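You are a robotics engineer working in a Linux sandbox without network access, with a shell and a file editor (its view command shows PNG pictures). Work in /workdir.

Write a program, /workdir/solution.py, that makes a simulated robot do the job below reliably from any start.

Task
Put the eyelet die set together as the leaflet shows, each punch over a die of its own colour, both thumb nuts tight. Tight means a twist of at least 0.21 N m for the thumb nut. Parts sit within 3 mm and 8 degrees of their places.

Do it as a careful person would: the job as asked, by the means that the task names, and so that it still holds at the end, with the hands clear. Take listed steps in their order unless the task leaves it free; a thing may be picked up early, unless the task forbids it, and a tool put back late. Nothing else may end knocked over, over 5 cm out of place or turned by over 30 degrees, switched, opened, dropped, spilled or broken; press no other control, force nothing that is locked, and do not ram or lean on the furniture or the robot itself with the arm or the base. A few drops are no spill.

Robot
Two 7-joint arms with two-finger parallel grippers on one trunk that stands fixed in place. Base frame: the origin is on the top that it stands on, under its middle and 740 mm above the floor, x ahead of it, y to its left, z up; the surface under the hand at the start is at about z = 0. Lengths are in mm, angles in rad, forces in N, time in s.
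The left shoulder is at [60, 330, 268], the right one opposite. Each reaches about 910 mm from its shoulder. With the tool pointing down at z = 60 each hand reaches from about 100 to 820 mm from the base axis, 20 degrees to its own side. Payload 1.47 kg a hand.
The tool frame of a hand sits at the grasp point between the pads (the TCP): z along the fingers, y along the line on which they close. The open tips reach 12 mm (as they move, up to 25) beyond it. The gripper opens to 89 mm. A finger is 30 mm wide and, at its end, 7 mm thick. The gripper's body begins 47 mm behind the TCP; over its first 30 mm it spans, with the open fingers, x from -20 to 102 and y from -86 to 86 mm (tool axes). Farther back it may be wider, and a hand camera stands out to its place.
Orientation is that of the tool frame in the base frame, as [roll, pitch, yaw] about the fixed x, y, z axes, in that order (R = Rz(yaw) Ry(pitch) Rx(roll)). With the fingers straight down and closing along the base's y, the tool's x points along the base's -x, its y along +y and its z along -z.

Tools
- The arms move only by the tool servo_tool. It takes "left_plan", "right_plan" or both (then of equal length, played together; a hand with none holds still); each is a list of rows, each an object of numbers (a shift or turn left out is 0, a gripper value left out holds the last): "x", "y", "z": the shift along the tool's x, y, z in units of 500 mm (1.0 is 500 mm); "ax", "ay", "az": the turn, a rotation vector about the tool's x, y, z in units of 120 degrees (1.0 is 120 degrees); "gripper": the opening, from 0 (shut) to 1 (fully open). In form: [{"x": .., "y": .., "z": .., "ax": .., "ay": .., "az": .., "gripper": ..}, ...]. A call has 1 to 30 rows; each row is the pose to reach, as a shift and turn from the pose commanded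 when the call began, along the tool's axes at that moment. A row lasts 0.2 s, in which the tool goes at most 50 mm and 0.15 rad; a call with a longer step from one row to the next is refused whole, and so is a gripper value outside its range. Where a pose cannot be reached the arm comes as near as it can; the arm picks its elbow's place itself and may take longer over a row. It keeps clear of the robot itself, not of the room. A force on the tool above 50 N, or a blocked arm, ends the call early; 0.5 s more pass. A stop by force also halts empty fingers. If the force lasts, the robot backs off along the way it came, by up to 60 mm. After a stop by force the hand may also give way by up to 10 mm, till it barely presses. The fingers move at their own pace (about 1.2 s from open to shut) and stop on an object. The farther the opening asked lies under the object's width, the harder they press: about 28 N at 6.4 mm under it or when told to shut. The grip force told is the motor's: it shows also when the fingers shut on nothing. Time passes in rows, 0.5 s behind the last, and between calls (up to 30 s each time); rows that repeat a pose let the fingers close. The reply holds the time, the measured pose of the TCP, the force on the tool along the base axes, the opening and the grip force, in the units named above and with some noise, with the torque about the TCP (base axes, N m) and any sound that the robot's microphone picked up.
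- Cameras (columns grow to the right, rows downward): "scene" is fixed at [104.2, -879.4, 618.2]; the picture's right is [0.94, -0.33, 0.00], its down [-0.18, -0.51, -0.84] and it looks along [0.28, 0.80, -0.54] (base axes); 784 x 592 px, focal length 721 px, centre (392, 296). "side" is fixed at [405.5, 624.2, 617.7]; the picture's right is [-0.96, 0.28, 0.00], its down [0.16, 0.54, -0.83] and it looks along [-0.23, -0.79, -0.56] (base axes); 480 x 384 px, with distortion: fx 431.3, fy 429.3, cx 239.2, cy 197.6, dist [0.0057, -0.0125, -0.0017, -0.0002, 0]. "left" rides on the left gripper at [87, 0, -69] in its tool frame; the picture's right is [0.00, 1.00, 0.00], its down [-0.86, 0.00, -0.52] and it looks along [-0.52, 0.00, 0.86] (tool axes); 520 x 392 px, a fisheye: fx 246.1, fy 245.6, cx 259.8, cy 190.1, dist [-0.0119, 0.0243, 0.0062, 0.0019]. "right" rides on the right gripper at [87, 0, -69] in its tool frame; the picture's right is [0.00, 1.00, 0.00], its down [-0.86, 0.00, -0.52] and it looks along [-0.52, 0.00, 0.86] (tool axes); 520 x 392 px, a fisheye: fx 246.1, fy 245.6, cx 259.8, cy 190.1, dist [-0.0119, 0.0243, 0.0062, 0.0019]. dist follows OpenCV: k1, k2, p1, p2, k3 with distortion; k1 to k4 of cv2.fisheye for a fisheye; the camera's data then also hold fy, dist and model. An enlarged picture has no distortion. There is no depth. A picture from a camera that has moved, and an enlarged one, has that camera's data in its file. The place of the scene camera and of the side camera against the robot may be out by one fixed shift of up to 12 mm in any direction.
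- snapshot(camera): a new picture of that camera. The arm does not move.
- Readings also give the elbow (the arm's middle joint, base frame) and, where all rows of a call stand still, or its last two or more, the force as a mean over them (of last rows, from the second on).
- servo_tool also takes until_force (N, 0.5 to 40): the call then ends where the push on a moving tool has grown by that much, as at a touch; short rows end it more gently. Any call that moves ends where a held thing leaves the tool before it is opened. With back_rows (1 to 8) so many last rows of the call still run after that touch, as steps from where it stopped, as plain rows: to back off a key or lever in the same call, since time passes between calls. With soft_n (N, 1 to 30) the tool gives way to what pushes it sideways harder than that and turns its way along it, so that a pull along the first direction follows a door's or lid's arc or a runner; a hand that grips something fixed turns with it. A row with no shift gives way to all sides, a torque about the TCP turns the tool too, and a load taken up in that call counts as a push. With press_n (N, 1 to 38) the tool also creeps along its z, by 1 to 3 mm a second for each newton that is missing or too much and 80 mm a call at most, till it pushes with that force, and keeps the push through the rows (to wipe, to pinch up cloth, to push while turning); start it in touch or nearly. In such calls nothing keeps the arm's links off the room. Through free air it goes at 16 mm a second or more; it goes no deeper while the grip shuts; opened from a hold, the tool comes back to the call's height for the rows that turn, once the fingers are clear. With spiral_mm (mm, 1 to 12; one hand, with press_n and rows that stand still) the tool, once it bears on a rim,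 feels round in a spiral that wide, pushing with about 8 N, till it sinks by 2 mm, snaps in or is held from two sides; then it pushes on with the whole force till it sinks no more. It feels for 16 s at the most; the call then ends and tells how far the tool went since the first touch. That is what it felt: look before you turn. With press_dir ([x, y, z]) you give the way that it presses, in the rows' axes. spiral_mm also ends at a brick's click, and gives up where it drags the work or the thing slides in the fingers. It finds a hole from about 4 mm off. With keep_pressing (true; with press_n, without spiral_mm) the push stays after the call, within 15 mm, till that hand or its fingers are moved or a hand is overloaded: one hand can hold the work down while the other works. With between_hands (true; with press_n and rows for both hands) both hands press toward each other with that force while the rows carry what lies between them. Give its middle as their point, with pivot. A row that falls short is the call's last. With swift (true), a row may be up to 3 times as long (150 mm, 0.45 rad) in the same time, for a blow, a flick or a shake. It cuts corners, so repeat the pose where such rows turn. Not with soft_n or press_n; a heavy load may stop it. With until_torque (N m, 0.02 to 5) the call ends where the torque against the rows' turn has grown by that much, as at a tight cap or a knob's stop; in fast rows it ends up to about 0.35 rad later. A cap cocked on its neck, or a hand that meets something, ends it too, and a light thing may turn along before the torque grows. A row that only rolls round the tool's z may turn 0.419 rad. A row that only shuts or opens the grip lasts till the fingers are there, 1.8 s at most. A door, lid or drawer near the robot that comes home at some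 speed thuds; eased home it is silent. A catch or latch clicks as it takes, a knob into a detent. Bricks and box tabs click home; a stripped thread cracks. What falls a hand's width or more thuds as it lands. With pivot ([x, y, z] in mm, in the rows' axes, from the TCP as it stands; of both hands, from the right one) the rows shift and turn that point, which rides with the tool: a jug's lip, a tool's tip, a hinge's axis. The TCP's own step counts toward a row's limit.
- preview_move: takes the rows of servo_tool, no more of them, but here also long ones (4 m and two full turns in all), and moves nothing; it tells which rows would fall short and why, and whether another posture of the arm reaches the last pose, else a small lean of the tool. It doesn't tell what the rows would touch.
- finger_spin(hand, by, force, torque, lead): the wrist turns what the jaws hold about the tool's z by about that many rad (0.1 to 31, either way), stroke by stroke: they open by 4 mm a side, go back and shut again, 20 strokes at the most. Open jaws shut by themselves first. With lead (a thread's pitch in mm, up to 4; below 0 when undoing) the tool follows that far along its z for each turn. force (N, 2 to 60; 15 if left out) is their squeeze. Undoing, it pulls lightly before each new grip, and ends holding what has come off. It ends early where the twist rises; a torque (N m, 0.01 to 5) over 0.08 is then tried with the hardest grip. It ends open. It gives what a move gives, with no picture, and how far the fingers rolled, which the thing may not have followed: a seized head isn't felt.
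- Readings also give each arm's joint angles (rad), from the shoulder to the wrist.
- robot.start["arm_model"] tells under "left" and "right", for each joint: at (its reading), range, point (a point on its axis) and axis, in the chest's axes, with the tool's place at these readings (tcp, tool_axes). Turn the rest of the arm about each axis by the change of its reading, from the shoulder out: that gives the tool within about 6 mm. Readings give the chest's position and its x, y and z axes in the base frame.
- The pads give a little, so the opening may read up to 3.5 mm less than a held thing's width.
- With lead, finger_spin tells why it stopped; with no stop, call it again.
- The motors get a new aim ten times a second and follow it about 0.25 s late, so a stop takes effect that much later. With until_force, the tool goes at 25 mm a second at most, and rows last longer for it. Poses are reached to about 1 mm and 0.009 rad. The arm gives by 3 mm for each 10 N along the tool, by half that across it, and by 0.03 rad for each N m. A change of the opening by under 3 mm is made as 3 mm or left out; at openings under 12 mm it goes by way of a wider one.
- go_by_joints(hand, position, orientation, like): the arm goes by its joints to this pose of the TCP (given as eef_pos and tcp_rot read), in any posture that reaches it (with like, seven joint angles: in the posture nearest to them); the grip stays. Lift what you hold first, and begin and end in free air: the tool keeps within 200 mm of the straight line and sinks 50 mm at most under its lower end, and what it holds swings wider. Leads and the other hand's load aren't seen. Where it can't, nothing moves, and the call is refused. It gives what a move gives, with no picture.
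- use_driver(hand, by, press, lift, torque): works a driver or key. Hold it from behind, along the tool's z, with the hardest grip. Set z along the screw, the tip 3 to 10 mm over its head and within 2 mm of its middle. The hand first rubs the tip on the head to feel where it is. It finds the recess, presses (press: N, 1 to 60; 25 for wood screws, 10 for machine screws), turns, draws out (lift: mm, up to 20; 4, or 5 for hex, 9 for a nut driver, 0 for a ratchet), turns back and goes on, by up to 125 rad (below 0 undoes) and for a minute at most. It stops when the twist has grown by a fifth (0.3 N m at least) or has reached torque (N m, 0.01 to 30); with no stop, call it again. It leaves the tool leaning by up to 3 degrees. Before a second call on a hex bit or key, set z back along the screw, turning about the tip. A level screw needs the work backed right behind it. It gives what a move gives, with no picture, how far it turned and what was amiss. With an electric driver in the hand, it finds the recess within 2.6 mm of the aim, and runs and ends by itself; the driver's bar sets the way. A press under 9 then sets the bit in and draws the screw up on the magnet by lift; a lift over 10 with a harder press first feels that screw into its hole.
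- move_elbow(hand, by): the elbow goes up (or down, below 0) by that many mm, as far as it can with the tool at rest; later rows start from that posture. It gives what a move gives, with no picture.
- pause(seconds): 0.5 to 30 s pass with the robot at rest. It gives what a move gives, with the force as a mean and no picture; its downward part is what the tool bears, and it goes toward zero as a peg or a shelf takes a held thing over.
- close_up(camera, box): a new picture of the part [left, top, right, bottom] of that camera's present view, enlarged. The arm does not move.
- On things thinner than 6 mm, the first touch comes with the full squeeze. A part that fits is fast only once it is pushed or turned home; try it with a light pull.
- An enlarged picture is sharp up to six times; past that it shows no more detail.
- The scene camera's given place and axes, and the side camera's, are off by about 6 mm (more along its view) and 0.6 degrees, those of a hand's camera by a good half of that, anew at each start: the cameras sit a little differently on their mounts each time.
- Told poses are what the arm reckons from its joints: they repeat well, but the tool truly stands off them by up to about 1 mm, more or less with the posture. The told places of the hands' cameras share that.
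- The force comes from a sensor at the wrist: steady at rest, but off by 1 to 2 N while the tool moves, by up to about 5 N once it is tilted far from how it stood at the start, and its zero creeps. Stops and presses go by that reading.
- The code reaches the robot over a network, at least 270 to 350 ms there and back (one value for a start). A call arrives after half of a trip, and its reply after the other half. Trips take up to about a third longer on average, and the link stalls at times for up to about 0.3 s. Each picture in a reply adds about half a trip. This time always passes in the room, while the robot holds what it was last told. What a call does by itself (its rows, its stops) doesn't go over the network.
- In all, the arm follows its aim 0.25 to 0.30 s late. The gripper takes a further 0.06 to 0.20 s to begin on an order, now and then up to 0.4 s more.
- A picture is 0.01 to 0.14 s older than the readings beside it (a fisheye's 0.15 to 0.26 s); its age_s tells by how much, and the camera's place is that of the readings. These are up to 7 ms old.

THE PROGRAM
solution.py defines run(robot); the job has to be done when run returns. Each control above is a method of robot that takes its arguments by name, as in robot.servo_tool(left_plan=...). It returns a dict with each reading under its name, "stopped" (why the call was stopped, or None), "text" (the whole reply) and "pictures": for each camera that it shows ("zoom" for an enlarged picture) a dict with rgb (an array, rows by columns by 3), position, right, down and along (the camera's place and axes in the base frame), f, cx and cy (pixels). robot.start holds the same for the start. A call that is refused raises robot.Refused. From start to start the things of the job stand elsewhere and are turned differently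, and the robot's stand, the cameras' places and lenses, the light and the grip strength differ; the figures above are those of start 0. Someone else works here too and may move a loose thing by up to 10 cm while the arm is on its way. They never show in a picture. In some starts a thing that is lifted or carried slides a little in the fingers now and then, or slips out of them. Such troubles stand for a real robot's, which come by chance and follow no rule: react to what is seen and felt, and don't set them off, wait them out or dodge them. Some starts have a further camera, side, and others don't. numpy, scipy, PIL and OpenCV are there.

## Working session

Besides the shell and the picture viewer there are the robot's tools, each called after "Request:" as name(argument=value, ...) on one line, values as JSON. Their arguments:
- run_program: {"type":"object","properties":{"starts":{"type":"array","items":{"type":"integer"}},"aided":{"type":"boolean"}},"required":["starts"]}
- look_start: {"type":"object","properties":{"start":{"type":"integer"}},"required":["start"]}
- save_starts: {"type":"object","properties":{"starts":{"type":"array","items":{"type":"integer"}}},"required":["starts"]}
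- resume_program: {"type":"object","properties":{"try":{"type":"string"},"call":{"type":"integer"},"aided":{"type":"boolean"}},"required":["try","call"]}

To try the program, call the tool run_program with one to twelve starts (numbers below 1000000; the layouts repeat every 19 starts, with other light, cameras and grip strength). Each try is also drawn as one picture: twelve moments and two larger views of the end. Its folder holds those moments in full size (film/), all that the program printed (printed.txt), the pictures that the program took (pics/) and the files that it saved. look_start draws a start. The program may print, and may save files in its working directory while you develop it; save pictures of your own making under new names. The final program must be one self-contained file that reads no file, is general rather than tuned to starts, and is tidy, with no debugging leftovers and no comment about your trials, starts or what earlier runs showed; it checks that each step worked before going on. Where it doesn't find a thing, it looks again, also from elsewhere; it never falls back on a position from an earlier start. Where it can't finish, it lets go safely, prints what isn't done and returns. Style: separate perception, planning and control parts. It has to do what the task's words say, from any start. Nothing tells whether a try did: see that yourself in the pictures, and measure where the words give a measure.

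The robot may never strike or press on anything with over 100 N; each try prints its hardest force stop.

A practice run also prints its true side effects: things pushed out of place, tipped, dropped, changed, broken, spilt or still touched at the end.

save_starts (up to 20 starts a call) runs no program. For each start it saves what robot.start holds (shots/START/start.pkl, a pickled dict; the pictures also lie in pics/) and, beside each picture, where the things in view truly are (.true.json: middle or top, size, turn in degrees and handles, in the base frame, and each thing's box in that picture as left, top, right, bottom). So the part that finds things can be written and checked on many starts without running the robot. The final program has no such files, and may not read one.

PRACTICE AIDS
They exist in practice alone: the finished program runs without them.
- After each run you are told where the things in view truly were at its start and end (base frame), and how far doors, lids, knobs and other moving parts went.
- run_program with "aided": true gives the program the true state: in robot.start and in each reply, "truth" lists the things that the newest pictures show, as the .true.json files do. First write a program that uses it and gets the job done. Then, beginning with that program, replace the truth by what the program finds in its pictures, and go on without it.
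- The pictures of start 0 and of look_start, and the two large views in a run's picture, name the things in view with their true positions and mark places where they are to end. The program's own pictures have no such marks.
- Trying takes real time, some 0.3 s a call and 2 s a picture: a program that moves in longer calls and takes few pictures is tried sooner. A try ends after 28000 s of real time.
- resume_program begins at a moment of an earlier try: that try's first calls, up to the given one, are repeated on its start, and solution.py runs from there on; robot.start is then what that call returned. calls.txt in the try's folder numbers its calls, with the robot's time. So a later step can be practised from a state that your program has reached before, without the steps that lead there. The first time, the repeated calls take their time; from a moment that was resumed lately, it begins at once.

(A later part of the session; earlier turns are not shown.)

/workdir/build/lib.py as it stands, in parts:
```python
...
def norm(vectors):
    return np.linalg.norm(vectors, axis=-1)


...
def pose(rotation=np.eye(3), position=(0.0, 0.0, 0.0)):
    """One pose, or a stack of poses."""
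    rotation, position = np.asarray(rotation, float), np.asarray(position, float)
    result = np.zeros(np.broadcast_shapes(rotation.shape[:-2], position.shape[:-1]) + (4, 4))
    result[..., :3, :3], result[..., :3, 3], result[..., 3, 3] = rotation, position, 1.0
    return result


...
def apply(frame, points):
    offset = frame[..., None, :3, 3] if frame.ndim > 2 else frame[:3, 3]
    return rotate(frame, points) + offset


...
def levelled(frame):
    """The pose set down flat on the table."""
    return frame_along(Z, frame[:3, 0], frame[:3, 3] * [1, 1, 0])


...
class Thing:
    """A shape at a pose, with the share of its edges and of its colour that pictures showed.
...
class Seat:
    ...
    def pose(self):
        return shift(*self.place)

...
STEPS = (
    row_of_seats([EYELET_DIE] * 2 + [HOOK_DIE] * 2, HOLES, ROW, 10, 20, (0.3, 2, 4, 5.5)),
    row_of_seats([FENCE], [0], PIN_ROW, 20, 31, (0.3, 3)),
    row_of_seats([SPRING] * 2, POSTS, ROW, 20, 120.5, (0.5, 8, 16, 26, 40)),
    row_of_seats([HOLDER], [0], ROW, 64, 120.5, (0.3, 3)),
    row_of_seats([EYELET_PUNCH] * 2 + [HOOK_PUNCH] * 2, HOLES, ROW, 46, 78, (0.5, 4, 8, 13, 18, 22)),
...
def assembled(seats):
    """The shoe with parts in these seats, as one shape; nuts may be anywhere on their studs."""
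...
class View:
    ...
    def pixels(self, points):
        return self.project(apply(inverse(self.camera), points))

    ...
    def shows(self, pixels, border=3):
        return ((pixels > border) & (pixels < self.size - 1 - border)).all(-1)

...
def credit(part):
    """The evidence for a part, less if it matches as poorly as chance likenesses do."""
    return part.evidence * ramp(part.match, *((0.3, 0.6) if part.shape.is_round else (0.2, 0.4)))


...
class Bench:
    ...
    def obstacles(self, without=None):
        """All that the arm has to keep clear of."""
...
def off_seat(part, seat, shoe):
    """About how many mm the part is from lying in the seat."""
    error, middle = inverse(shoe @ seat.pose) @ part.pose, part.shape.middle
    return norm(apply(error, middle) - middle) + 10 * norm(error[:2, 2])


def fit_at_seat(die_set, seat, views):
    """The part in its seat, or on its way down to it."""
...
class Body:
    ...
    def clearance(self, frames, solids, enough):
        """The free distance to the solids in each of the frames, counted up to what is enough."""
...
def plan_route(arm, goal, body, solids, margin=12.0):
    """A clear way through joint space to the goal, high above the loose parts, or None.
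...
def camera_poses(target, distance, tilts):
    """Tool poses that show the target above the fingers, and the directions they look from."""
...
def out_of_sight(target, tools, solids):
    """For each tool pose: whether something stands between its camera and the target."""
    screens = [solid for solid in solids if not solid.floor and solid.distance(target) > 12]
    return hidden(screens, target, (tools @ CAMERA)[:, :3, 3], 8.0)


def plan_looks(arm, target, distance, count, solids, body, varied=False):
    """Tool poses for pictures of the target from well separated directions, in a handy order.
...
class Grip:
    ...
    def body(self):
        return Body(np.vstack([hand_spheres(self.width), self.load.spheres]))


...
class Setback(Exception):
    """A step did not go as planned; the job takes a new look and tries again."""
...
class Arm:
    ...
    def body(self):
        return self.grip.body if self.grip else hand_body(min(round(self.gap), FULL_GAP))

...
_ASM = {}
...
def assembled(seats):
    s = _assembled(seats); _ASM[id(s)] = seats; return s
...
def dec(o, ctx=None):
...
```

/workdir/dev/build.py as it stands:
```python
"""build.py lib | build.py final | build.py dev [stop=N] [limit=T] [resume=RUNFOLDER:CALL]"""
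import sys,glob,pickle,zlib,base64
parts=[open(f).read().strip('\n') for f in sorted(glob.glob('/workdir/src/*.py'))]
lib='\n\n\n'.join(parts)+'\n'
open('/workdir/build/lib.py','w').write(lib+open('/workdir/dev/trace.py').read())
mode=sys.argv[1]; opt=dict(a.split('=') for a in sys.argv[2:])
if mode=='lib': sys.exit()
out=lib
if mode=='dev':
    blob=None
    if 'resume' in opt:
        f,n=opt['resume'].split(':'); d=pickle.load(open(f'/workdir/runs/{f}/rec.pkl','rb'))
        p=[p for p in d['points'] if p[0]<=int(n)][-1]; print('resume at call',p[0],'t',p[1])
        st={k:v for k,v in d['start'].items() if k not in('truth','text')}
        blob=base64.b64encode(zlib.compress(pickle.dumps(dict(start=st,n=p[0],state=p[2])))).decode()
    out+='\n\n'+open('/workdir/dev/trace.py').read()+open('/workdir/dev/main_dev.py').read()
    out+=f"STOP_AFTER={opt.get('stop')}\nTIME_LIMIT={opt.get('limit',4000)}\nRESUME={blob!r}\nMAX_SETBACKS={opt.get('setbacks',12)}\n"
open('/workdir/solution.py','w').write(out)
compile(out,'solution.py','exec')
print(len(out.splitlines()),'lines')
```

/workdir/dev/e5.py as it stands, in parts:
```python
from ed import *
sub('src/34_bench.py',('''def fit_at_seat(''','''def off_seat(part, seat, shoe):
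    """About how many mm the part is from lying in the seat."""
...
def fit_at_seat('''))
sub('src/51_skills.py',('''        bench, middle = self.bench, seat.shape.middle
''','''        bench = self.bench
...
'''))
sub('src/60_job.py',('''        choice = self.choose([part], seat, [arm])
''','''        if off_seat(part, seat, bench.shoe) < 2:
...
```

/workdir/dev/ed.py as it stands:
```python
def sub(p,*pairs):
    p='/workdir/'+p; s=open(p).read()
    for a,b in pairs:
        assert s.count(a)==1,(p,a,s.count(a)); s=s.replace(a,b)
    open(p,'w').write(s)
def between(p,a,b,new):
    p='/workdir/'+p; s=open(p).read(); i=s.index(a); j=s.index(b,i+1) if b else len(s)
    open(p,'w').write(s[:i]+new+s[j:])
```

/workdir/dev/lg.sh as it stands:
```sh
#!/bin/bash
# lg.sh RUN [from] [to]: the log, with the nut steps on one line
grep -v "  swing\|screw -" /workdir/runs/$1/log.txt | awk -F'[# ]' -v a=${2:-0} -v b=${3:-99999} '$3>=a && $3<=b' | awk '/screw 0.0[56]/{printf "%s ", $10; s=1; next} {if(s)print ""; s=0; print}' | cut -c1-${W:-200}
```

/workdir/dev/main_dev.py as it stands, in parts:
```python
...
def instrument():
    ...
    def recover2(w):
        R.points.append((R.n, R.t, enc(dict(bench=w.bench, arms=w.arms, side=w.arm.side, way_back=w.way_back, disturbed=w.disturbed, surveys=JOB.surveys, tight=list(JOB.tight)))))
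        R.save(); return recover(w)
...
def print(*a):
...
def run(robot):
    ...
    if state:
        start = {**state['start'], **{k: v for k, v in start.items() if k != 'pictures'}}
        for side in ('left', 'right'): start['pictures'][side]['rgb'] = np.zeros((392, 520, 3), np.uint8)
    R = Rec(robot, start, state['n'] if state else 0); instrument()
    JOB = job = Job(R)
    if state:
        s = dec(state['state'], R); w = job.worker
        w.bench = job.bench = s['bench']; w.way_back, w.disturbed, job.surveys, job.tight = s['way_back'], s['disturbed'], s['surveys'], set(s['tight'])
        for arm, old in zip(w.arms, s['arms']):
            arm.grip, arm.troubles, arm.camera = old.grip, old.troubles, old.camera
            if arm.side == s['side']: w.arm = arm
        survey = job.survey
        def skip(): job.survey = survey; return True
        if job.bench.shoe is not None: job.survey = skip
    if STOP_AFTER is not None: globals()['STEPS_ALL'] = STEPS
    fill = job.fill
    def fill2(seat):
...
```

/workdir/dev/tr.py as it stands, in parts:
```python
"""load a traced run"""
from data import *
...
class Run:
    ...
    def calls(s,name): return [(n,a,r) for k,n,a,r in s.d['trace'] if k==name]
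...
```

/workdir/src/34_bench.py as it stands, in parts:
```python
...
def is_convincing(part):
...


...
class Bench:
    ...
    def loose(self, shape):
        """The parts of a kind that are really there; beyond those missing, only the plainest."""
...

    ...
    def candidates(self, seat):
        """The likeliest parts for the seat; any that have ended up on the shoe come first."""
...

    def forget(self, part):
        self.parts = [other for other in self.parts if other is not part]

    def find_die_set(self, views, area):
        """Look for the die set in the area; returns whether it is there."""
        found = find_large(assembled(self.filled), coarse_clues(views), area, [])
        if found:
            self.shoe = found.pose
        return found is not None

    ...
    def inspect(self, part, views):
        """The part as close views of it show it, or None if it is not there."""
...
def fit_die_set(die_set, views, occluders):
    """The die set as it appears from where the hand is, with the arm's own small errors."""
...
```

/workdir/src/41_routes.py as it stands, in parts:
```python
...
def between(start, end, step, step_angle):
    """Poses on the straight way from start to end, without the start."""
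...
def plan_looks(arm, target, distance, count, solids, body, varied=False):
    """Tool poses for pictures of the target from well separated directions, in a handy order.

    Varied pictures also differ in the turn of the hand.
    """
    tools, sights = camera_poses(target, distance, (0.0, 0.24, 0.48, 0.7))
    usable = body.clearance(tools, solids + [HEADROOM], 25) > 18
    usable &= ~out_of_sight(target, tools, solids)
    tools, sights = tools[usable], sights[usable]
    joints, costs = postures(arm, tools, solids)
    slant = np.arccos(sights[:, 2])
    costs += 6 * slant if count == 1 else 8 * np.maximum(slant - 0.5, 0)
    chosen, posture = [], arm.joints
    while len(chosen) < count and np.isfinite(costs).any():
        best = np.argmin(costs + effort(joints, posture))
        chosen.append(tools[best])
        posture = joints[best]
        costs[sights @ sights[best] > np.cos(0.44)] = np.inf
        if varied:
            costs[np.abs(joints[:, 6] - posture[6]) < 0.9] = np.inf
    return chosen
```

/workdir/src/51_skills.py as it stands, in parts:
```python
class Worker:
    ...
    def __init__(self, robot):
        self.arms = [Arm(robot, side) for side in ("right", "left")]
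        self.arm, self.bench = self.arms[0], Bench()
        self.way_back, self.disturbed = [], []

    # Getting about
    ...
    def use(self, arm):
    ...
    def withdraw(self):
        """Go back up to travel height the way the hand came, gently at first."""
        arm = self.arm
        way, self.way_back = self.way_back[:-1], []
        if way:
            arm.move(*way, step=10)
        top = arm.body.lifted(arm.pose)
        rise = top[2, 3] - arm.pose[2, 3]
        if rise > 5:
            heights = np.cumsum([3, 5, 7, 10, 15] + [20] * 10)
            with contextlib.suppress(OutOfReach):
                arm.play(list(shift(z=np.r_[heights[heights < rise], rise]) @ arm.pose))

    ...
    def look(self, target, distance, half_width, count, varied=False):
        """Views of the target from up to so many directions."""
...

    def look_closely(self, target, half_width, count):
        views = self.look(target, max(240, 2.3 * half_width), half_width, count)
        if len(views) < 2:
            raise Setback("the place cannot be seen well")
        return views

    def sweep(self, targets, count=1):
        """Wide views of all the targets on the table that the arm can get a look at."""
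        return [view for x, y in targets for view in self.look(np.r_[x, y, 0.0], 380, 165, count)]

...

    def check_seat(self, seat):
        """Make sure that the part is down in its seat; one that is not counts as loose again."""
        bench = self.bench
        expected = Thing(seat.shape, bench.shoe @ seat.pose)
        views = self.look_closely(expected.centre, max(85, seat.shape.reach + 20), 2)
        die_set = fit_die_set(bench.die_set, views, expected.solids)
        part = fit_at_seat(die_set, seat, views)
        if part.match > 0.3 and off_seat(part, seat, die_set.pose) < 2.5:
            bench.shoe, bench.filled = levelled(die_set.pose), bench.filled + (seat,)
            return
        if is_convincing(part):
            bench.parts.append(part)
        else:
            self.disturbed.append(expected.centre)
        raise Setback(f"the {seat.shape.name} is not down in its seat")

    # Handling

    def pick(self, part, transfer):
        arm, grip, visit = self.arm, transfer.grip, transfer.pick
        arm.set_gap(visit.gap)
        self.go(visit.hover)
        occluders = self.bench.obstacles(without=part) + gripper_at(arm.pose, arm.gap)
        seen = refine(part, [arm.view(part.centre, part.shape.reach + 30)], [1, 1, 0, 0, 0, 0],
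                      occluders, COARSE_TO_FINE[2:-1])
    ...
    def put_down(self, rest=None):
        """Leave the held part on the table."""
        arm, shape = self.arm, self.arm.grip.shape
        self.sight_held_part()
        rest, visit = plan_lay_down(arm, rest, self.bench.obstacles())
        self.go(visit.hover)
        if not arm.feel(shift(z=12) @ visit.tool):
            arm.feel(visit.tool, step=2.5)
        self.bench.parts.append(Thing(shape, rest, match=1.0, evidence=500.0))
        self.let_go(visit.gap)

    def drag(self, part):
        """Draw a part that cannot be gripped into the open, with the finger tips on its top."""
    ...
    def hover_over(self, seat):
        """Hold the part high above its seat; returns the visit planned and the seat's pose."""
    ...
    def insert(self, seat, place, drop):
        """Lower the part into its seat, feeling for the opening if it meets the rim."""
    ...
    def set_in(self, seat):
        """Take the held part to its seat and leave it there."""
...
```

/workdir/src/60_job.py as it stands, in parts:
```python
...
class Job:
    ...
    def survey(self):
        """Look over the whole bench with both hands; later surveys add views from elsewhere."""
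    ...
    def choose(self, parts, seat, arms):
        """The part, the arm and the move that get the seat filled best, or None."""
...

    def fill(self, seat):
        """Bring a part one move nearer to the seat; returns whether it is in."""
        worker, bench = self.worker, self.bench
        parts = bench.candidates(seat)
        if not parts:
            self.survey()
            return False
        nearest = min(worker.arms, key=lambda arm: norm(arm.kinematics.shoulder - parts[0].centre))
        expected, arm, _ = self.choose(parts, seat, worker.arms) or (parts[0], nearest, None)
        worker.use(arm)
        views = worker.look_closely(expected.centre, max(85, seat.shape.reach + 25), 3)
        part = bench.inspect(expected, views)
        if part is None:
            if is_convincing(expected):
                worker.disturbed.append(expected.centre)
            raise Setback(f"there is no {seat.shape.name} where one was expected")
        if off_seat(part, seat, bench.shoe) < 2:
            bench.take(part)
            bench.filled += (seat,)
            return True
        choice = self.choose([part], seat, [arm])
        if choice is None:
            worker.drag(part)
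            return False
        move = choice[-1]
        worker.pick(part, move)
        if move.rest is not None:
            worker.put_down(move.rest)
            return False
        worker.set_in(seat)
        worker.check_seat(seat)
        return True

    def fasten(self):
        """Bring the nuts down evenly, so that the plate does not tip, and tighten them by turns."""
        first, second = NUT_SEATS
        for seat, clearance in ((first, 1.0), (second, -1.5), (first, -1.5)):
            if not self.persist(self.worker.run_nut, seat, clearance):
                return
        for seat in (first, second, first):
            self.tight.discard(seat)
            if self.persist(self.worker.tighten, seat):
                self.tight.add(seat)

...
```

```bash
cd /workdir && cat > /tmp/e.py <<'E'
import sys; sys.path.insert(0,'/workdir/dev')
from ed import *
sub('src/51_skills.py',
('''        expected = Thing(seat.shape, bench.shoe @ seat.pose)
        views = self.look_closely(expected.centre, max(85, seat.shape.reach + 20), 2)
''','''        expected = bench.expect(seat.shape, bench.shoe @ seat.pose)
        views = self.look_closely(expected.centre, max(85, seat.shape.reach + 20), 2)
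        bench.forget(expected)
'''),
('''        self.bench.parts.append(Thing(shape, rest, match=1.0, evidence=500.0))
''','''        self.bench.expect(shape, rest)
'''))
sub('src/34_bench.py',
('''    def forget(self, part):''','''    def expect(self, shape, frame):
        """List a part where the hand leaves it."""
        self.parts.append(Thing(shape, frame, match=1.0, evidence=500.0))
        return self.parts[-1]

    def forget(self, part):'''))
E
python3 /tmp/e.py; python3 dev/build.py dev resume=034_start30:422 stop=12
```

```text
resume at call 422 t 1104.9
2734 lines
```

Request:
resume_program(try="034_start30", call=422, aided=true)

```text
start 30: the program ran to its end; ended at 1319 s after 108 calls; force stops 0; side effects: none; picture: runs/035_start30/film.png
truly, at the start (base frame, mm): die shoe middle [339.0, -29.0, 60.0], turned -167.0 degrees; eyelet die middle [355.0, 147.0, 22.0], turned -97.0 degrees; eyelet punch middle [481.0, -1.0, 7.0], turned 45.0 degrees; eyelet die middle [182.0, 44.0, 13.0], turned 177.0 degrees; eyelet punch middle [453.0, 304.0, 7.0], turned -107.0 degrees; hook die middle [326.0, -130.0, 11.0], turned -16.0 degrees; hook punch middle [216.0, 271.0, 7.0], turned 79.0 degrees; hook die middle [498.0, 226.0, 11.0], turned 104.0 degrees; hook punch middle [191.0, 290.0, 22.0], turned -116.0 degrees; die spring middle [557.0, 263.0, 22.0], turned 106.0 degrees; nylon collar middle [168.0, 151.0, 5.0], turned -137.0 degrees; die spring middle [339.0, 49.0, 13.0], turned -1.0 degrees; nylon collar middle [189.0, -17.0, 5.0], turned 152.0 degrees; punch holder middle [331.0, -213.0, 28.0], turned -179.0 degrees; striker plate middle [332.0, -287.0, 25.0], turned -179.0 degrees; edge fence middle [332.0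, -349.0, 29.0], turned -179.0 degrees
truly, at the end (base frame, mm): die shoe middle [339.0, -29.0, 60.0], turned -167.0 degrees; eyelet die middle [351.0, -24.0, 23.0], turned 124.0 degrees; eyelet punch middle [376.0, -18.0, 68.0], turned 14.0 degrees; eyelet die middle [376.0, -18.0, 23.0], turned 108.0 degrees; eyelet punch middle [351.0, -24.0, 68.0], turned 75.0 degrees; hook die middle [325.0, -29.0, 21.0], turned -112.0 degrees; hook punch middle [216.0, 271.0, 7.0], turned 79.0 degrees; hook die middle [300.0, -35.0, 21.0], turned -4.0 degrees; hook punch middle [191.0, 290.0, 22.0], turned -116.0 degrees; die spring middle [412.0, -11.0, 42.0], turned 77.0 degrees; nylon collar middle [168.0, 151.0, 5.0], turned -137.0 degrees; die spring middle [265.0, -44.0, 42.0], turned -32.0 degrees; nylon collar middle [189.0, -17.0, 5.0], turned 152.0 degrees; punch holder middle [339.0, -27.0, 71.0], turned -168.0 degrees; striker plate middle [332.0, -287.0, 25.0], turned -179.0 degrees; edge fence middle [346.0, -61.0, 28.0], turned -167.0 degrees
[1283 #528] Trying again: the place cannot be seen well
[1283 #528] Trying again: the place cannot be seen well
[1283 #528] Trying again: the place cannot be seen well
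[1283 #528] dev stop
filled 9 tight 0 t 1318.3 calls 530 cpu 281 real 506
```

```bash
cd /workdir && W=330 dev/lg.sh 035_start30 | head -70
```

```text
[1105 #422 p0] FILL eyelet punch -13
[1105 #422 p0] SURVEY
[1107 #423 p0]   elbow [ 2.86  0.81 -1.66  2.62  0.24  0.3   1.04] -> [ 3.05  0.34 -1.96  2.56 -0.89  0.47  1.86] tool moved [ 0.2  0.4 -0.2] t: 1107.1
[1283 #528 p48]   find_die_set die shoe[339.4 -30.   60.2] tilt0.0 m0.00 t0.00 e0 | d[ 0.41 -1.02  0.25] tilt0 dyaw-0.52 (14s)
[1283 #528 p48]   take_stock 2 leaflets ['tool board', 'heel board', 'plate rack'] striker plate:3221 collar:1052 collar:829 thumb nut:787 hook punch:710 thumb nut:668 hook punch:664 eyelet punch:99 thumb nut:96 thumb nut:62 thumb nut:60 thumb nut:42 collar:19 collar:16 (149s)
[1283 #528 p48] FILL eyelet punch -13
[1283 #528 p48]   plan_move right NONE 
[1283 #528 p48]   plan_move left NONE 
[1283 #528 p48]   plan_move right NONE (9s)
[1283 #528 p48]   plan_move left NONE (9s)
[1283 #528 p48]   plan_move right NONE (9s)
[1283 #528 p48]   plan_move left NONE (10s)
[1283 #528 p48] PRINT Trying again: the place cannot be seen well
[1283 #528 p48] FILL eyelet punch -13
[1283 #528 p48]   plan_move right NONE 
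[1283 #528 p48]   plan_move left NONE 
[1283 #528 p48]   plan_move right NONE (10s)
[1283 #528 p48]   plan_move left NONE (10s)
[1283 #528 p48]   plan_move right NONE (10s)
[1283 #528 p48]   plan_move left NONE (10s)
[1283 #528 p48] PRINT Trying again: the place cannot be seen well
[1283 #528 p48] FILL eyelet punch -13
[1283 #528 p48]   plan_move right NONE 
[1283 #528 p48]   plan_move left NONE 
[1283 #528 p48]   plan_move right NONE (10s)
[1283 #528 p48]   plan_move left NONE (9s)
[1283 #528 p48]   plan_move right NONE (9s)
[1283 #528 p48]   plan_move left NONE (9s)
[1283 #528 p48] PRINT Trying again: the place cannot be seen well
[1283 #528 p48] PRINT dev stop
```

```bash
cd /workdir/dev && python3 build.py lib && cat > t_empty.py <<'E'
from tr import *
R=Run('035_start30')
st=S.dec(R.d['points'][-1][2],R)
for p in st['bench'].parts: print(p.shape.name,p.centre,'ax',p.pose[:3,2],'m%.2f t%.2f e%.0f c%.0f'%(p.match,p.tint,p.evidence,S.credit(p)))
import collections
res=collections.defaultdict(list)
for run in ('033_start4','033_start9','033_start1','033_start16','034_start25','034_start27','034_start29'):
    R=Run(run)
    for n,a,r in R.calls('fit_at_seat'):
        (ds,seat,views),_=S.dec(a,R); got=S.dec(r,R)
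        filled=S._ASM[id(ds.shape)]
        res[seat.shape.name,'full'].append((got.match,got.tint,got.evidence,S.off_seat(got,seat,ds.pose)))
        k=[i for i,s in enumerate(S.STEPS) if seat in s][0]
        others=[s for s in S.STEPS[k] if s is not seat and s not in filled]
        if not others and k+1<len(S.STEPS): others=list(S.STEPS[k+1]); ds=S.Thing(S.assembled(filled+(seat,)),ds.pose)
        for s in others:
            c=S.Thing(s.shape,ds.pose@s.pose).centre
            if not all(v.shows(v.pixels(c),20) for v in views): continue
            g=S.fit_at_seat(ds,s,views)
            res[s.shape.name,'empty'].append((g.match,g.tint,g.evidence,S.off_seat(g,s,ds.pose)))
for k in sorted(res):
    v=np.array(res[k]); ok=v[:,3]<2.5
    print(k,len(v),'near',ok.sum(), 'match',np.sort(v[ok,0]),'\n     tint',v[ok][np.argsort(v[ok,0]),1],'\n     ev',v[ok][np.argsort(v[ok,0]),2].round())
E
time python3 t_empty.py
```

```text
striker plate [ 331.48 -287.8    24.88] ax [-0.    0.03  1.  ] m0.62 t1.00 e3221 c3221
collar [169.21 150.59   5.  ] ax [0. 0. 1.] m0.78 t0.75 e1052 c1052
collar [190.04 -17.05   5.  ] ax [0. 0. 1.] m0.77 t0.74 e829 c829
thumb nut [486.14 -92.96   7.5 ] ax [0. 0. 1.] m0.76 t0.99 e787 c787
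hook punch [216.71 270.51   7.71] ax [-0.99 -0.01  0.14] m0.63 t0.99 e710 c710
thumb nut [490.18 136.41   7.5 ] ax [0. 0. 1.] m0.75 t1.00 e668 c668
hook punch [192.11 289.1   22.  ] ax [0. 0. 1.] m0.69 t0.88 e664 c664
eyelet punch [352.03 -25.09 100.  ] ax [ 0. -0. -1.] m0.54 t0.46 e99 c77
thumb nut [73.88 -9.98 16.49] ax [-0.85 -0.02  0.52] m0.27 t0.96 e96 c0
thumb nut [ 585.54 -638.57   16.54] ax [-0.03 -0.87  0.48] m0.45 t0.92 e62 c30
thumb nut [ 553.34 -638.5    16.54] ax [-0.   -0.88  0.48] m0.41 t0.95 e60 c22
thumb nut [ 469.61 -638.22   16.54] ax [ 0.   -0.88  0.48] m0.29 t0.94 e42 c0
collar [ 443.05 -636.73   13.  ] ax [-0.87  0.49  0.  ] m0.31 t0.70 e19 c1
collar [544.1  429.35 265.05] ax [-0.37 -0.79  0.5 ] m0.39 t0.92 e16 c5
('collar', 'empty') 14 near 13 match [0.12 0.12 0.14 0.14 0.14 0.15 0.15 0.17 0.17 0.19 0.23 0.23 0.25] 
     tint [0.   0.02 0.   0.   0.01 0.   0.   0.   0.   0.02 0.   0.   0.  ] 
     ev [-128. -113. -123. -100. -112. -108. -107. -101. -100. -103.  -85.  -83.  -80.]
('collar', 'full') 14 near 13 match [0.87 0.9  0.91 0.93 0.94 0.94 0.95 0.95 0.96 0.96 0.96 0.96 0.97] 
     tint [0.95 0.69 0.94 0.99 0.9  0.91 0.98 0.85 0.78 0.88 0.86 0.91 0.84] 
     ev [179. 194. 211. 235. 226. 227. 238. 226. 217. 232. 232. 235. 228.]
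('edge fence', 'empty') 7 near 6 match [0.03 0.05 0.14 0.18 0.21 0.24] 
     tint [0. 0. 0. 0. 0. 0.] 
     ev [-444. -468. -390. -395. -352. -344.]
('edge fence', 'full') 8 near 7 match [0.87 0.88 0.9  0.91 0.92 0.95 0.97] 
     tint [0.98 1.   1.   1.   1.   1.   1.  ] 
     ev [652. 612. 677. 673. 681. 657. 728.]
('eyelet die', 'empty') 7 near 7 match [0.06 0.07 0.07 0.09 0.09 0.1  0.13] 
     tint [0.57 0.56 0.56 0.58 0.6  0.59 0.58] 
     ev [-65. -65. -60. -59. -56. -52. -49.]
('eyelet die', 'full') 14 near 14 match [0.72 0.72 0.76 0.76 0.77 0.78 0.78 0.79 0.79 0.82 0.84 0.86 0.88 0.89] 
     tint [0.6 0.6 0.6 0.6 0.6 0.6 0.6 0.6 0.6 0.6 0.6 0.6 0.6 0.6] 
     ev [ 97.  77.  84. 105. 100.  88.  88.  89.  90.  96. 100. 104. 108. 110.]
('eyelet punch', 'empty') 21 near 21 match [0.01 0.02 0.02 0.03 0.03 0.04 0.04 0.05 0.05 0.05 0.05 0.05 0.06 0.06 0.06 0.06 0.07 0.07 0.08 0.09 0.1 ] 
     tint [0.   0.04 0.04 0.04 0.02 0.09 0.   0.08 0.08 0.11 0.06 0.05 0.04 0.04 0.09 0.02 0.07 0.04 0.09 0.06 0.13] 
     ev [-76. -76. -71. -72. -58. -54. -66. -66. -67. -66. -68. -68. -67. -55. -62. -69. -67. -65. -61. -61. -56.]
('eyelet punch', 'full') 14 near 14 match [0.73 0.74 0.76 0.76 0.77 0.78 0.81 0.82 0.82 0.83 0.85 0.86 0.86 0.86] 
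     tint [0.49 0.56 0.55 0.56 0.56 0.55 0.55 0.6  0.56 0.6  0.47 0.56 0.56 0.56] 
     ev [62. 68. 70. 71. 73. 52. 78. 62. 64. 59. 59. 62. 62. 61.]
('hook die', 'empty') 33 near 33 match [0.06 0.06 0.07 0.07 0.07 0.07 0.08 0.08 0.08 0.08 0.09 0.09 0.09 0.1  0.1  0.1  0.1  0.1  0.11 0.11 0.11 0.11 0.12 0.12 0.12 0.12 0.13 0.13 0.13 0.13 0.14 0.15 0.16] 
     tint [0. 0. 0. 0. 0. 0. 0. 0. 0. 0. 0. 0. 0. 0. 0. 0. 0. 0. 0. 0. 0. 0. 0. 0. 0. 0. 0. 0. 0. 0. 0. 0. 0.] 
     ev [-127. -126. -124. -109. -125. -119. -106. -118. -105. -105. -103. -118. -101. -105. -110. -114. -112. -103. -109. -108. -101.  -97. -107.  -96.  -96.  -95. -103.  -97.  -92.  -93.  -97.  -89.  -87.]
('hook die', 'full') 14 near 14 match [0.56 0.59 0.62 0.62 0.63 0.64 0.64 0.64 0.65 0.67 0.68 0.69 0.71 0.71] 
     tint [1.   1.   1.   1.   0.69 1.   1.   1.   1.   0.85 1.   0.89 0.65 0.86] 
     ev [ 97. 112. 119. 115. 104. 124. 126. 126. 129. 124. 139. 135. 122. 141.]
('hook punch', 'empty') 48 near 48 match [0.   0.   0.   0.   0.   0.   0.   0.01 0.01 0.01 0.01 0.01 0.01 0.01 0.01 0.01 0.01 0.01 0.01 0.01 0.01 0.01 0.01 0.01 0.02 0.02 0.02 0.02 0.03 0.03 0.04 0.05 0.05 0.05 0.05 0.06 0.06 0.06 0.07
 0.07 0.07 0.07 0.08 0.09 0.09 0.09 0.1  0.12] 
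     tint [0.   0.   0.   0.01 0.   0.   0.   0.   0.   0.   0.   0.   0.   0.   0.   0.   0.   0.   0.   0.   0.   0.   0.   0.   0.   0.   0.   0.   0.   0.   0.04 0.   0.   0.   0.03 0.   0.07 0.04 0.03
 0.   0.   0.01 0.1  0.09 0.11 0.04 0.04 0.04] 
     ev [-77. -78. -80. -78. -66. -78. -75. -78. -79. -77. -71. -76. -72. -76. -82. -76. -76. -82. -75. -76. -77. -76. -74. -76. -71. -72. -75. -66. -77. -73. -68. -70. -70. -58. -68. -67. -64. -65. -65.
 -65. -53. -54. -50. -58. -57. -48. -49. -43.]
('hook punch', 'full') 14 near 14 match [0.75 0.79 0.79 0.8  0.8  0.81 0.81 0.82 0.82 0.83 0.84 0.85 0.86 0.87] 
     tint [1.   1.   0.89 1.   1.   1.   0.96 1.   0.87 0.85 1.   0.91 1.   1.  ] 
     ev [ 84.  91.  69.  70.  94.  72.  84.  88.  69.  90. 103.  87. 102.  78.]
('punch holder', 'empty') 6 near 2 match [0.21 0.21] 
     tint [0. 0.] 
     ev [-269. -287.]
('punch holder', 'full') 7 near 7 match [0.79 0.84 0.85 0.86 0.88 0.88 0.92] 
     tint [1.   1.   1.   1.   1.   0.99 1.  ] 
     ev [ 902.  962.  962. 1004. 1005.  909. 1099.]
('spring', 'empty') 11 near 0 match [] 
     tint [] 
     ev []
('spring', 'full') 14 near 14 match [0.71 0.74 0.78 0.78 0.79 0.79 0.81 0.81 0.81 0.82 0.83 0.83 0.86 0.88] 
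     tint [1.   1.   1.   1.   1.   0.97 1.   0.99 1.   1.   1.   1.   1.   0.98] 
     ev [155. 129. 180. 179. 172. 169. 189. 170. 170. 183. 186. 197. 183. 184.]
('striker plate', 'empty') 7 near 4 match [0.23 0.23 0.32 0.37] 
     tint [0.04 0.07 0.18 0.01] 
     ev [-332. -313. -186. -223.]
('striker plate', 'full') 7 near 7 match [0.78 0.81 0.86 0.87 0.88 0.89 0.91] 
     tint [1.   1.   1.   1.   0.99 1.   1.  ] 
     ev [ 846.  883.  932.  946.  973.  992. 1002.]
('thumb nut', 'empty') 7 near 6 match [0.19 0.19 0.21 0.23 0.29 0.29] 
     tint [0.47 0.59 0.48 0.45 0.31 0.47] 
     ev [-54. -41. -48. -41. -39. -21.]
('thumb nut', 'full') 14 near 14 match [0.53 0.59 0.63 0.66 0.68 0.68 0.68 0.71 0.73 0.74 0.74 0.75 0.75 0.75] 
     tint [1.   1.   1.   1.   1.   1.   1.   1.   1.   0.86 1.   1.   1.   1.  ] 
     ev [108. 126. 138. 149. 155. 153. 153. 165. 170. 155. 177. 172. 171. 179.]
real	0m57.229s
user	0m56.766s
sys	0m0.578s
```

```bash
cd /workdir/dev && cat > t_a.py <<'E'
from tr import *
R=Run('035_start30')
print([p[0] for p in R.d['points']])
st=S.dec(R.d['points'][2][2],R); B=st['bench']
print(st['side'],[(t.shape.name,t.centre) for t in B.standing])
p=[p for p in B.parts if p.shape.name=='eyelet punch'][0]
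for arm in st['arms']:
    print(arm.side,arm.pose[:3,3],arm.joints,arm.gap,arm.grip,len(arm.troubles))
    T=S.plan_looks(arm,p.centre,240,3,B.obstacles(),arm.body)
    print([t[:3,3] for t in T])
    for t in T: print(S.plan_route(arm,t,arm.body,B.obstacles()) is not None)
    tools,sights=S.camera_poses(p.centre,240,(0.0,0.24,0.48,0.7))
    print(np.sort(arm.body.clearance(tools,B.obstacles(),25))[::-1][[0,10,50,100]],np.sort(arm.body.clearance(tools,[S.HEADROOM],25))[::-1][[0,10,50,100]],S.out_of_sight(p.centre,tools,B.obstacles()).mean())
E
python3 t_a.py; grep -n "HEADROOM\|TRAVEL_HEIGHT =" ../src/25_robot_model.py
```

```text
[422, 422, 528, 528, 528, 528]
right [('leaflet', array([533.6 , -19.37, 135.47])), ('leaflet', array([537.53, 651.08, 135.47])), ('tool board', array([343.29, 181.39,  16.5 ])), ('heel board', array([334.36, 404.1 ,  14.  ])), ('plate rack', array([ 331.61, -283.95,   10.5 ])), ('die shoe', array([339.41, -30.02,  60.25])), ('striker plate', array([ 331.48, -287.8 ,   24.88]))]
right [ 127.  -551.   295.8] [-0.59 -0.81 -0.45  2.41 -0.28  1.67  2.25] 24.8 None 0
[]
[25. 25. 25. 25.] [25. 25. 25. 25.] 1.0
left [270.8 750.3 310.9] [ 0.59 -0.57 -1.35  1.81 -0.56  1.49  0.11] 24.8 None 30
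[]
[25. 25. 25. 25.] [25. 25. 25. 25.] 1.0
63:HEADROOM = box((-60, 900), (-1200, 1200), (-100, 110), floor=True)
64:TRAVEL_HEIGHT = 132.0
```

```bash
cd /workdir && cat > /tmp/e.py <<'E'
import sys; sys.path.insert(0,'/workdir/dev')
from ed import *
sub('src/41_routes.py',
('''    usable &= ~out_of_sight(target, tools, solids)
''',''),
('''    costs += 6 * slant if count == 1 else 8 * np.maximum(slant - 0.5, 0)
''','''    costs += 6 * slant if count == 1 else 8 * np.maximum(slant - 0.5, 0)
    costs += 50 * out_of_sight(target, tools, solids)
'''))
between('src/51_skills.py','    def look_closely(','    def sweep(','''    def look_closely(self, thing, count):
        half_width = max(85, thing.shape.reach + 25)
        return self.look(thing.centre, max(240, 2.3 * half_width), half_width, count)

''')
between('src/51_skills.py','    def check_seat(','    # Handling','''    def check_seat(self, seat):
        """Whether the part is down in its seat; one that is stuck on its way counts as loose."""
        bench = self.bench
        expected = Thing(seat.shape, bench.shoe @ seat.pose)
        views = self.look_closely(expected, 2)
        if not views:
            raise Setback("the seat cannot be seen")
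        die_set = fit_die_set(bench.die_set, views, expected.solids)
        part = fit_at_seat(die_set, seat, views)
        self.unchecked = None
        if part.match > 0.4 and part.evidence > 15 and off_seat(part, seat, die_set.pose) < 2.5:
            bench.shoe = levelled(die_set.pose)
            bench.note_filled(seat)
        elif is_convincing(part):
            bench.forget_near(part.centre)
            bench.parts.append(part)
        return seat in bench.filled

''')
sub('src/51_skills.py',
('''        self.way_back, self.disturbed = [], []
''','''        self.way_back, self.disturbed, self.unchecked = [], [], None
'''),
('''        self.bench.expect(shape, rest)
''','''        self.bench.parts.append(Thing(shape, rest, match=1.0, evidence=500.0))
'''),
('''        arm = self.arm
        visit, place = self.hover_over(seat)
''','''        arm, self.unchecked = self.arm, seat
        visit, place = self.hover_over(seat)
'''))
sub('src/34_bench.py',
('''    def expect(self, shape, frame):
        """List a part where the hand leaves it."""
        self.parts.append(Thing(shape, frame, match=1.0, evidence=500.0))
        return self.parts[-1]

''',''),
('''    def find_die_set(''','''    def forget_near(self, point):
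        self.parts = [part for part in self.parts if norm((part.centre - point)[:2]) > 10]

    def note_filled(self, seat):
        self.filled += (seat,)
        self.forget_near(Thing(seat.shape, self.shoe @ seat.pose).centre)

    def find_die_set('''))
between('src/60_job.py','    def fill(','    def fasten(','''    def fill(self, seat):
        """Bring a part one move nearer to the seat; returns whether it is in."""
        worker, bench = self.worker, self.bench
        if worker.unchecked is seat and worker.check_seat(seat):
            return True
        if not bench.candidates(seat):
            self.survey()
            return False
        part = self.go_and_see(seat)
        if off_seat(part, seat, bench.shoe) < 2:
            bench.note_filled(seat)
            return True
        choice = self.choose([part], seat, [worker.arm])
        if choice is None:
            worker.drag(part)
            return False
        move = choice[-1]
        worker.pick(part, move)
        if move.rest is not None:
            worker.put_down(move.rest)
            return False
        worker.set_in(seat)
        if not worker.check_seat(seat):
            worker.disturbed.append(apply(bench.shoe, seat.place))
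            raise Setback(f"the {seat.shape.name} is not down in its seat")
        return True

    def go_and_see(self, seat):
        """Bring the better arm to the best part for the seat; returns it as seen from close by."""
        worker, bench = self.worker, self.bench
        parts = bench.candidates(seat)
        nearest = min(worker.arms, key=lambda arm: norm(arm.kinematics.shoulder - parts[0].centre))
        expected, arm, _ = self.choose(parts, seat, worker.arms) or (parts[0], nearest, None)
        worker.use(arm)
        views = worker.look_closely(expected, 3)
        part = bench.inspect(expected, views) if len(views) > 1 else None
        if part is None:
            bench.forget(expected)
            if is_convincing(expected):
                worker.disturbed.append(expected.centre)
            raise Setback(f"there is no {seat.shape.name} to be seen where one was expected")
        return part

''')
sub('dev/main_dev.py',
("disturbed=w.disturbed, surveys","disturbed=w.disturbed, unchecked=w.unchecked, surveys"),
("        for arm, old in zip(w.arms, s['arms']):","        w.unchecked = s.get('unchecked')\n        for arm, old in zip(w.arms, s['arms']):"))
E
python3 /tmp/e.py; python3 dev/build.py lib; W=250 dev/lg.sh 034_start27 86 135; echo; W=250 dev/lg.sh 034_start25 378 400;  echo; W=250 dev/lg.sh 034_start25 585 625; echo; W=250 dev/lg.sh 034_start29 548 575; echo;  W=250 dev/lg.sh 034_start30 142 170
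```

```text
[210 #90 p36]   inspect eyelet die[104.   51.7  13. ] tilt0.0 m0.70 t0.60 e150 | d[0.02 0.75 0.  ] tilt0 (3s)
[210 #90 p36]   plan_move left c9 lean15 held[ 4.14  0.   35.45] w20.0 g2 p1 way2 gap+14 
[237 #97 p37] PRINT Trying again: the fingers did not get a good hold of the eyelet die
[237 #97 p37] look_around [104.02  51.75  13.  ]
[248 #105 p41] FILL eyelet die -39
[248 #105 p41]   plan_move right NONE (4s)
[248 #105 p41]   plan_move left c16 lean30 held[15.    0.   33.85] w20.0 g4 p4 way2 gap+14 (3s)
[248 #105 p41]   plan_move right c27 lean30 held[ 8.    0.   36.85] w20.0 g6 p15 way2 gap+8 (3s)
[248 #105 p41]   plan_move left c19 lean15 held[ 0.64  0.   37.15] w20.0 g4 p10 way2 gap+8 (3s)
[288 #111 p44]   inspect eyelet die[177.  353.6  13. ] tilt0.0 m0.72 t0.60 e157 | d[ 0.03 -0.36  0.  ] tilt0 
[288 #111 p44]   plan_move left c15 lean30 held[15.    0.   33.85] w20.0 g4 p3 way2 gap+14 (3s)
[308 #117 p46]   fit_in_hand eyelet die[177.2 353.   13.3] tilt1.3 m0.64 t0.59 e44 | d[ 0.22 -0.05  0.34] tilt1 moved[ 0.12 -0.02  0.35] rot1.1 
[320 #121 p47]   fit_in_hand eyelet die[384.9 -25.6 144.9] tilt1.9 m0.69 t0.60 e52 | d[-1.15  0.39 -0.13] tilt2 moved[0.1  0.04 0.38] rot1.9 
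[320 #122 p48]   fit_die_set die shoe[345.4 -29.1  60. ] tilt0.1 m0.92 t0.95 e397 | d[-0.58  0.93  0.03] tilt0 dyaw0.03 moved[-0.35  1.11 -0.22] 
[329 #125 p49]   fit_in_hand eyelet die[383.9 -24.1  40.2] tilt0.5 m0.65 t0.56 e44 | d[-1.14 -0.11 -0.8 ] tilt1 moved[-0.03 -0.04  0.12] rot0.3 
[329 #126 p50]   fit_die_set die shoe[345.2 -29.2  59.5] tilt0.0 m0.88 t0.80 e309 | d[-0.82  0.81 -0.52] tilt0 dyaw0.15 moved[-0.28 -0.15 -0.77] 
[335 #128 p50]   insert drop 4.0 at[-0.33 -0.25  4.31] F[ 0.4 -0.5 -0.7] 
[348 #134 p52]   fit_die_set die shoe[345.9 -29.5  60.5] tilt0.1 m0.72 t0.87 e605 | d[-0.09  0.53  0.52] tilt0 dyaw0.30 moved[ 0.79 -0.36  0.27] 
[348 #134 p52]   fit_at_seat eyelet die[384.7 -24.6  22. ] tilt0.6 m0.79 t0.60 e89 | d[-0.33  0.42 -0.99] tilt0 at[-0.03 -0.31 -1.28] 
[348 #134 p52] FILL eyelet die -13
[348 #134 p52]   plan_move right c36 lean-30 held[-8.    0.   36.85] w20.0 g6 p17 way2 gap+8 (4s)
[348 #134 p52]   plan_move left c20 lean15 held[ 0.64  0.   37.15] w20.0 g4 p10 way2 gap+8 (3s)

[1026 #379 p141]   inspect eyelet punch[378.3 133.   12. ] tilt98.0 m0.67 t0.59 e143 | d[ 0.32 -0.98 -0.03] tilt99 (4s)
[1026 #379 p141]   plan_move right NONE 
[1026 #379 p141]   plan_move right c23 lean-180 held[ 0.   38.   31.17] w12 g20 p1 way2 gap+14 REST[ 304.27 -112.      3.88] tilt81 (2s)
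[1056 #389 p142] PRINT Trying again: the fingers did not get a good hold of the eyelet punch
[1056 #389 p142] look_around [378.32 133.02  11.97]
[1064 #395 p145] FILL eyelet punch -13
[1064 #395 p145]   plan_move right NONE 
[1064 #395 p145]   plan_move left NONE 
[1064 #395 p145]   plan_move right c24 lean-180 held[ 0.   38.   31.17] w12 g20 p2 way2 gap+8 REST[ 304.27 -112.      3.88] tilt81 (2s)
[1064 #395 p145]   plan_move left c23 lean-180 held[ 0.   38.   31.17] w12 g20 p2 way2 gap+8 REST[ 304.27 -112.      3.88] tilt81 (2s)

[1550 #587 p214]   fit_in_hand collar[ 265.1 -273.1  133.4] tilt0.1 m0.77 t0.03 e43 | d[-0.92 -1.13  0.35] tilt0 moved[-0.02 -0.02  0.06] rot0.1 
[1550 #588 p215]   fit_die_set die shoe[ 224.9 -209.4   60.2] tilt0.1 m0.74 t0.25 e746 | d[-0.08 -0.38  0.16] tilt0 dyaw-0.74 moved[ 0.02 -0.2  -0.09] 
[1558 #590 p215]   insert drop 0.3 at[0.03 0.17 0.23] F[0.6 1.1 0.3] 
[1568 #596 p217]   fit_die_set die shoe[ 224.3 -208.9   58.7] tilt0.2 m0.71 t0.29 e887 | d[-0.66  0.05 -1.33] tilt0 dyaw-0.88 moved[-0.52  0.63 -1.58] (2s)
[1568 #596 p217]   fit_at_seat collar[ 265.  -273.   103.6] tilt0.7 m0.88 t0.80 e199 | d[-0.95 -1.01  0.64] tilt0 at[0.77 0.35 2.38] 
[1568 #596 p217] PRINT Trying again: the collar is not down in its seat
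[1568 #596 p217] FILL collar 75
[1568 #596 p217]   plan_move right c8 lean-0 held[-10.5    0.    26.55] w26.0 g4 p2 way2 gap+14 (2s)
[1568 #596 p217]   plan_move left c16 lean-0 held[-10.5    0.    26.55] w26.0 g4 p6 way2 gap+14 (2s)
[1586 #603 p220]   inspect collar[ 264.9 -273.1  103. ] tilt0.0 m0.93 t0.91 e324 | d[-1.11 -1.14  0.  ] tilt0 (4s)
[1586 #603 p220] FILL thumb nut -75
[1586 #603 p220]   plan_move right c4 lean-0 held[ 0.   0.  27.2] w29.5 g2 p1 way2 gap+14 
[1586 #603 p220]   plan_move left c10 lean-0 held[-10.5   0.   27.2] w29.5 g4 p1 way2 gap+14 
[1586 #603 p220]   plan_move right c5 lean-0 held[ 7.   0.  24.2] w29.5 g1 p2 way2 gap+14 
[1586 #603 p220]   plan_move left c11 lean-0 held[ 7.   0.  24.2] w29.5 g1 p2 way2 gap+14 
[1609 #612 p223]   inspect thumb nut[177.4  24.9   7.5] tilt0.0 m0.70 t1.00 e241 
[1609 #612 p223]   plan_move right c4 lean-0 held[ 0.   0.  27.2] w29.5 g2 p0 way2 gap+14 
[1624 #618 p225]   fit_in_hand thumb nut[176.8  24.9   7.5] tilt0.3 m0.62 t0.99 e67 moved[-0.19  0.04 -0.02] rot0.2 
[1632 #621 p226]   fit_in_hand thumb nut[ 181.  -148.9  139.3] tilt0.3 m0.64 t1.00 e70 moved[-0.07 -0.02  0.1 ] rot0.2 
[1632 #622 p227]   fit_die_set die shoe[ 225.5 -209.8   60.3] tilt0.1 m0.63 t0.52 e402 | d[ 0.48 -0.84  0.29] tilt0 dyaw-0.47 moved[ 0.6  -0.2   0.04] 
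[1638 #625 p228]   fit_in_hand thumb nut[ 181.  -149.3  135.7] tilt0.5 m0.63 t0.99 e68 moved[-0.03  0.01 -0.01] rot0.1 

[1361 #552 p200]   inspect thumb nut[437.8  35.3  16.5] tilt0.0 m0.75 t0.99 e266 (2s)
[1361 #552 p200]   plan_move left c3 lean-0 held[ 0.   0.  27.2] w29.5 g2 p0 way2 gap+14 
[1382 #559 p201] PRINT Trying again: the fingers did not get a good hold of the thumb nut
[1382 #559 p201] look_around [437.76  35.29  16.5 ]
[1393 #567 p205] FILL thumb nut -75
[1393 #567 p205]   plan_move right c4 lean-0 held[ 0.   0.  27.2] w29.5 g2 p1 way2 gap+14 
[1393 #567 p205]   plan_move left c3 lean-0 held[ 0.   0.  27.2] w29.5 g2 p0 way2 gap+14 
[1393 #567 p205]   plan_move right c4 lean-0 held[ 0.   0.  27.2] w29.5 g2 p1 way2 gap+14 
[1393 #567 p205]   plan_move left c3 lean-0 held[ 0.   0.  27.2] w29.5 g2 p0 way2 gap+14 
[1420 #573 p208]   inspect thumb nut[368.8  34.5  16.5] tilt0.0 m0.77 t0.99 e261 (2s)
[1420 #573 p208]   plan_move left c3 lean-0 held[ 0.   0.  27.2] w29.5 g2 p0 way2 gap+14 

[375 #146 p59]   inspect hook die[498.9 225.   12. ] tilt0.0 m0.69 t0.84 e218 | d[ 0.85 -1.    1.  ] tilt0 (3s)
[375 #146 p59]   plan_move left c7 lean-0 held[ 0.    0.   35.99] w20.0 g1 p0 way2 gap+14 
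[398 #153 p60] PRINT Trying again: the fingers did not get a good hold of the hook die
[398 #153 p60] look_around [498.85 225.    12.  ]
[409 #160 p63] FILL hook die 13
[409 #160 p63]   plan_move right c9 lean-0 held[-7.    0.   32.99] w20.0 g1 p1 way2 gap+14 
[409 #160 p63]   plan_move left c8 lean-0 held[ 0.    0.   35.99] w20.0 g1 p1 way2 gap+14 
[409 #160 p63]   plan_move right NONE (5s)
[409 #160 p63]   plan_move left c8 lean-0 held[ 0.    0.   35.99] w20.0 g1 p1 way2 gap+14 
[446 #167 p66]   inspect hook die[ 325.9 -131.7   12. ] tilt0.0 m0.68 t0.85 e207 | d[-0.08 -1.73  1.  ] tilt0 (2s)
[446 #167 p66]   plan_move left c7 lean-0 held[ 0.    0.   35.99] w20.0 g1 p0 way2 gap+14 
```

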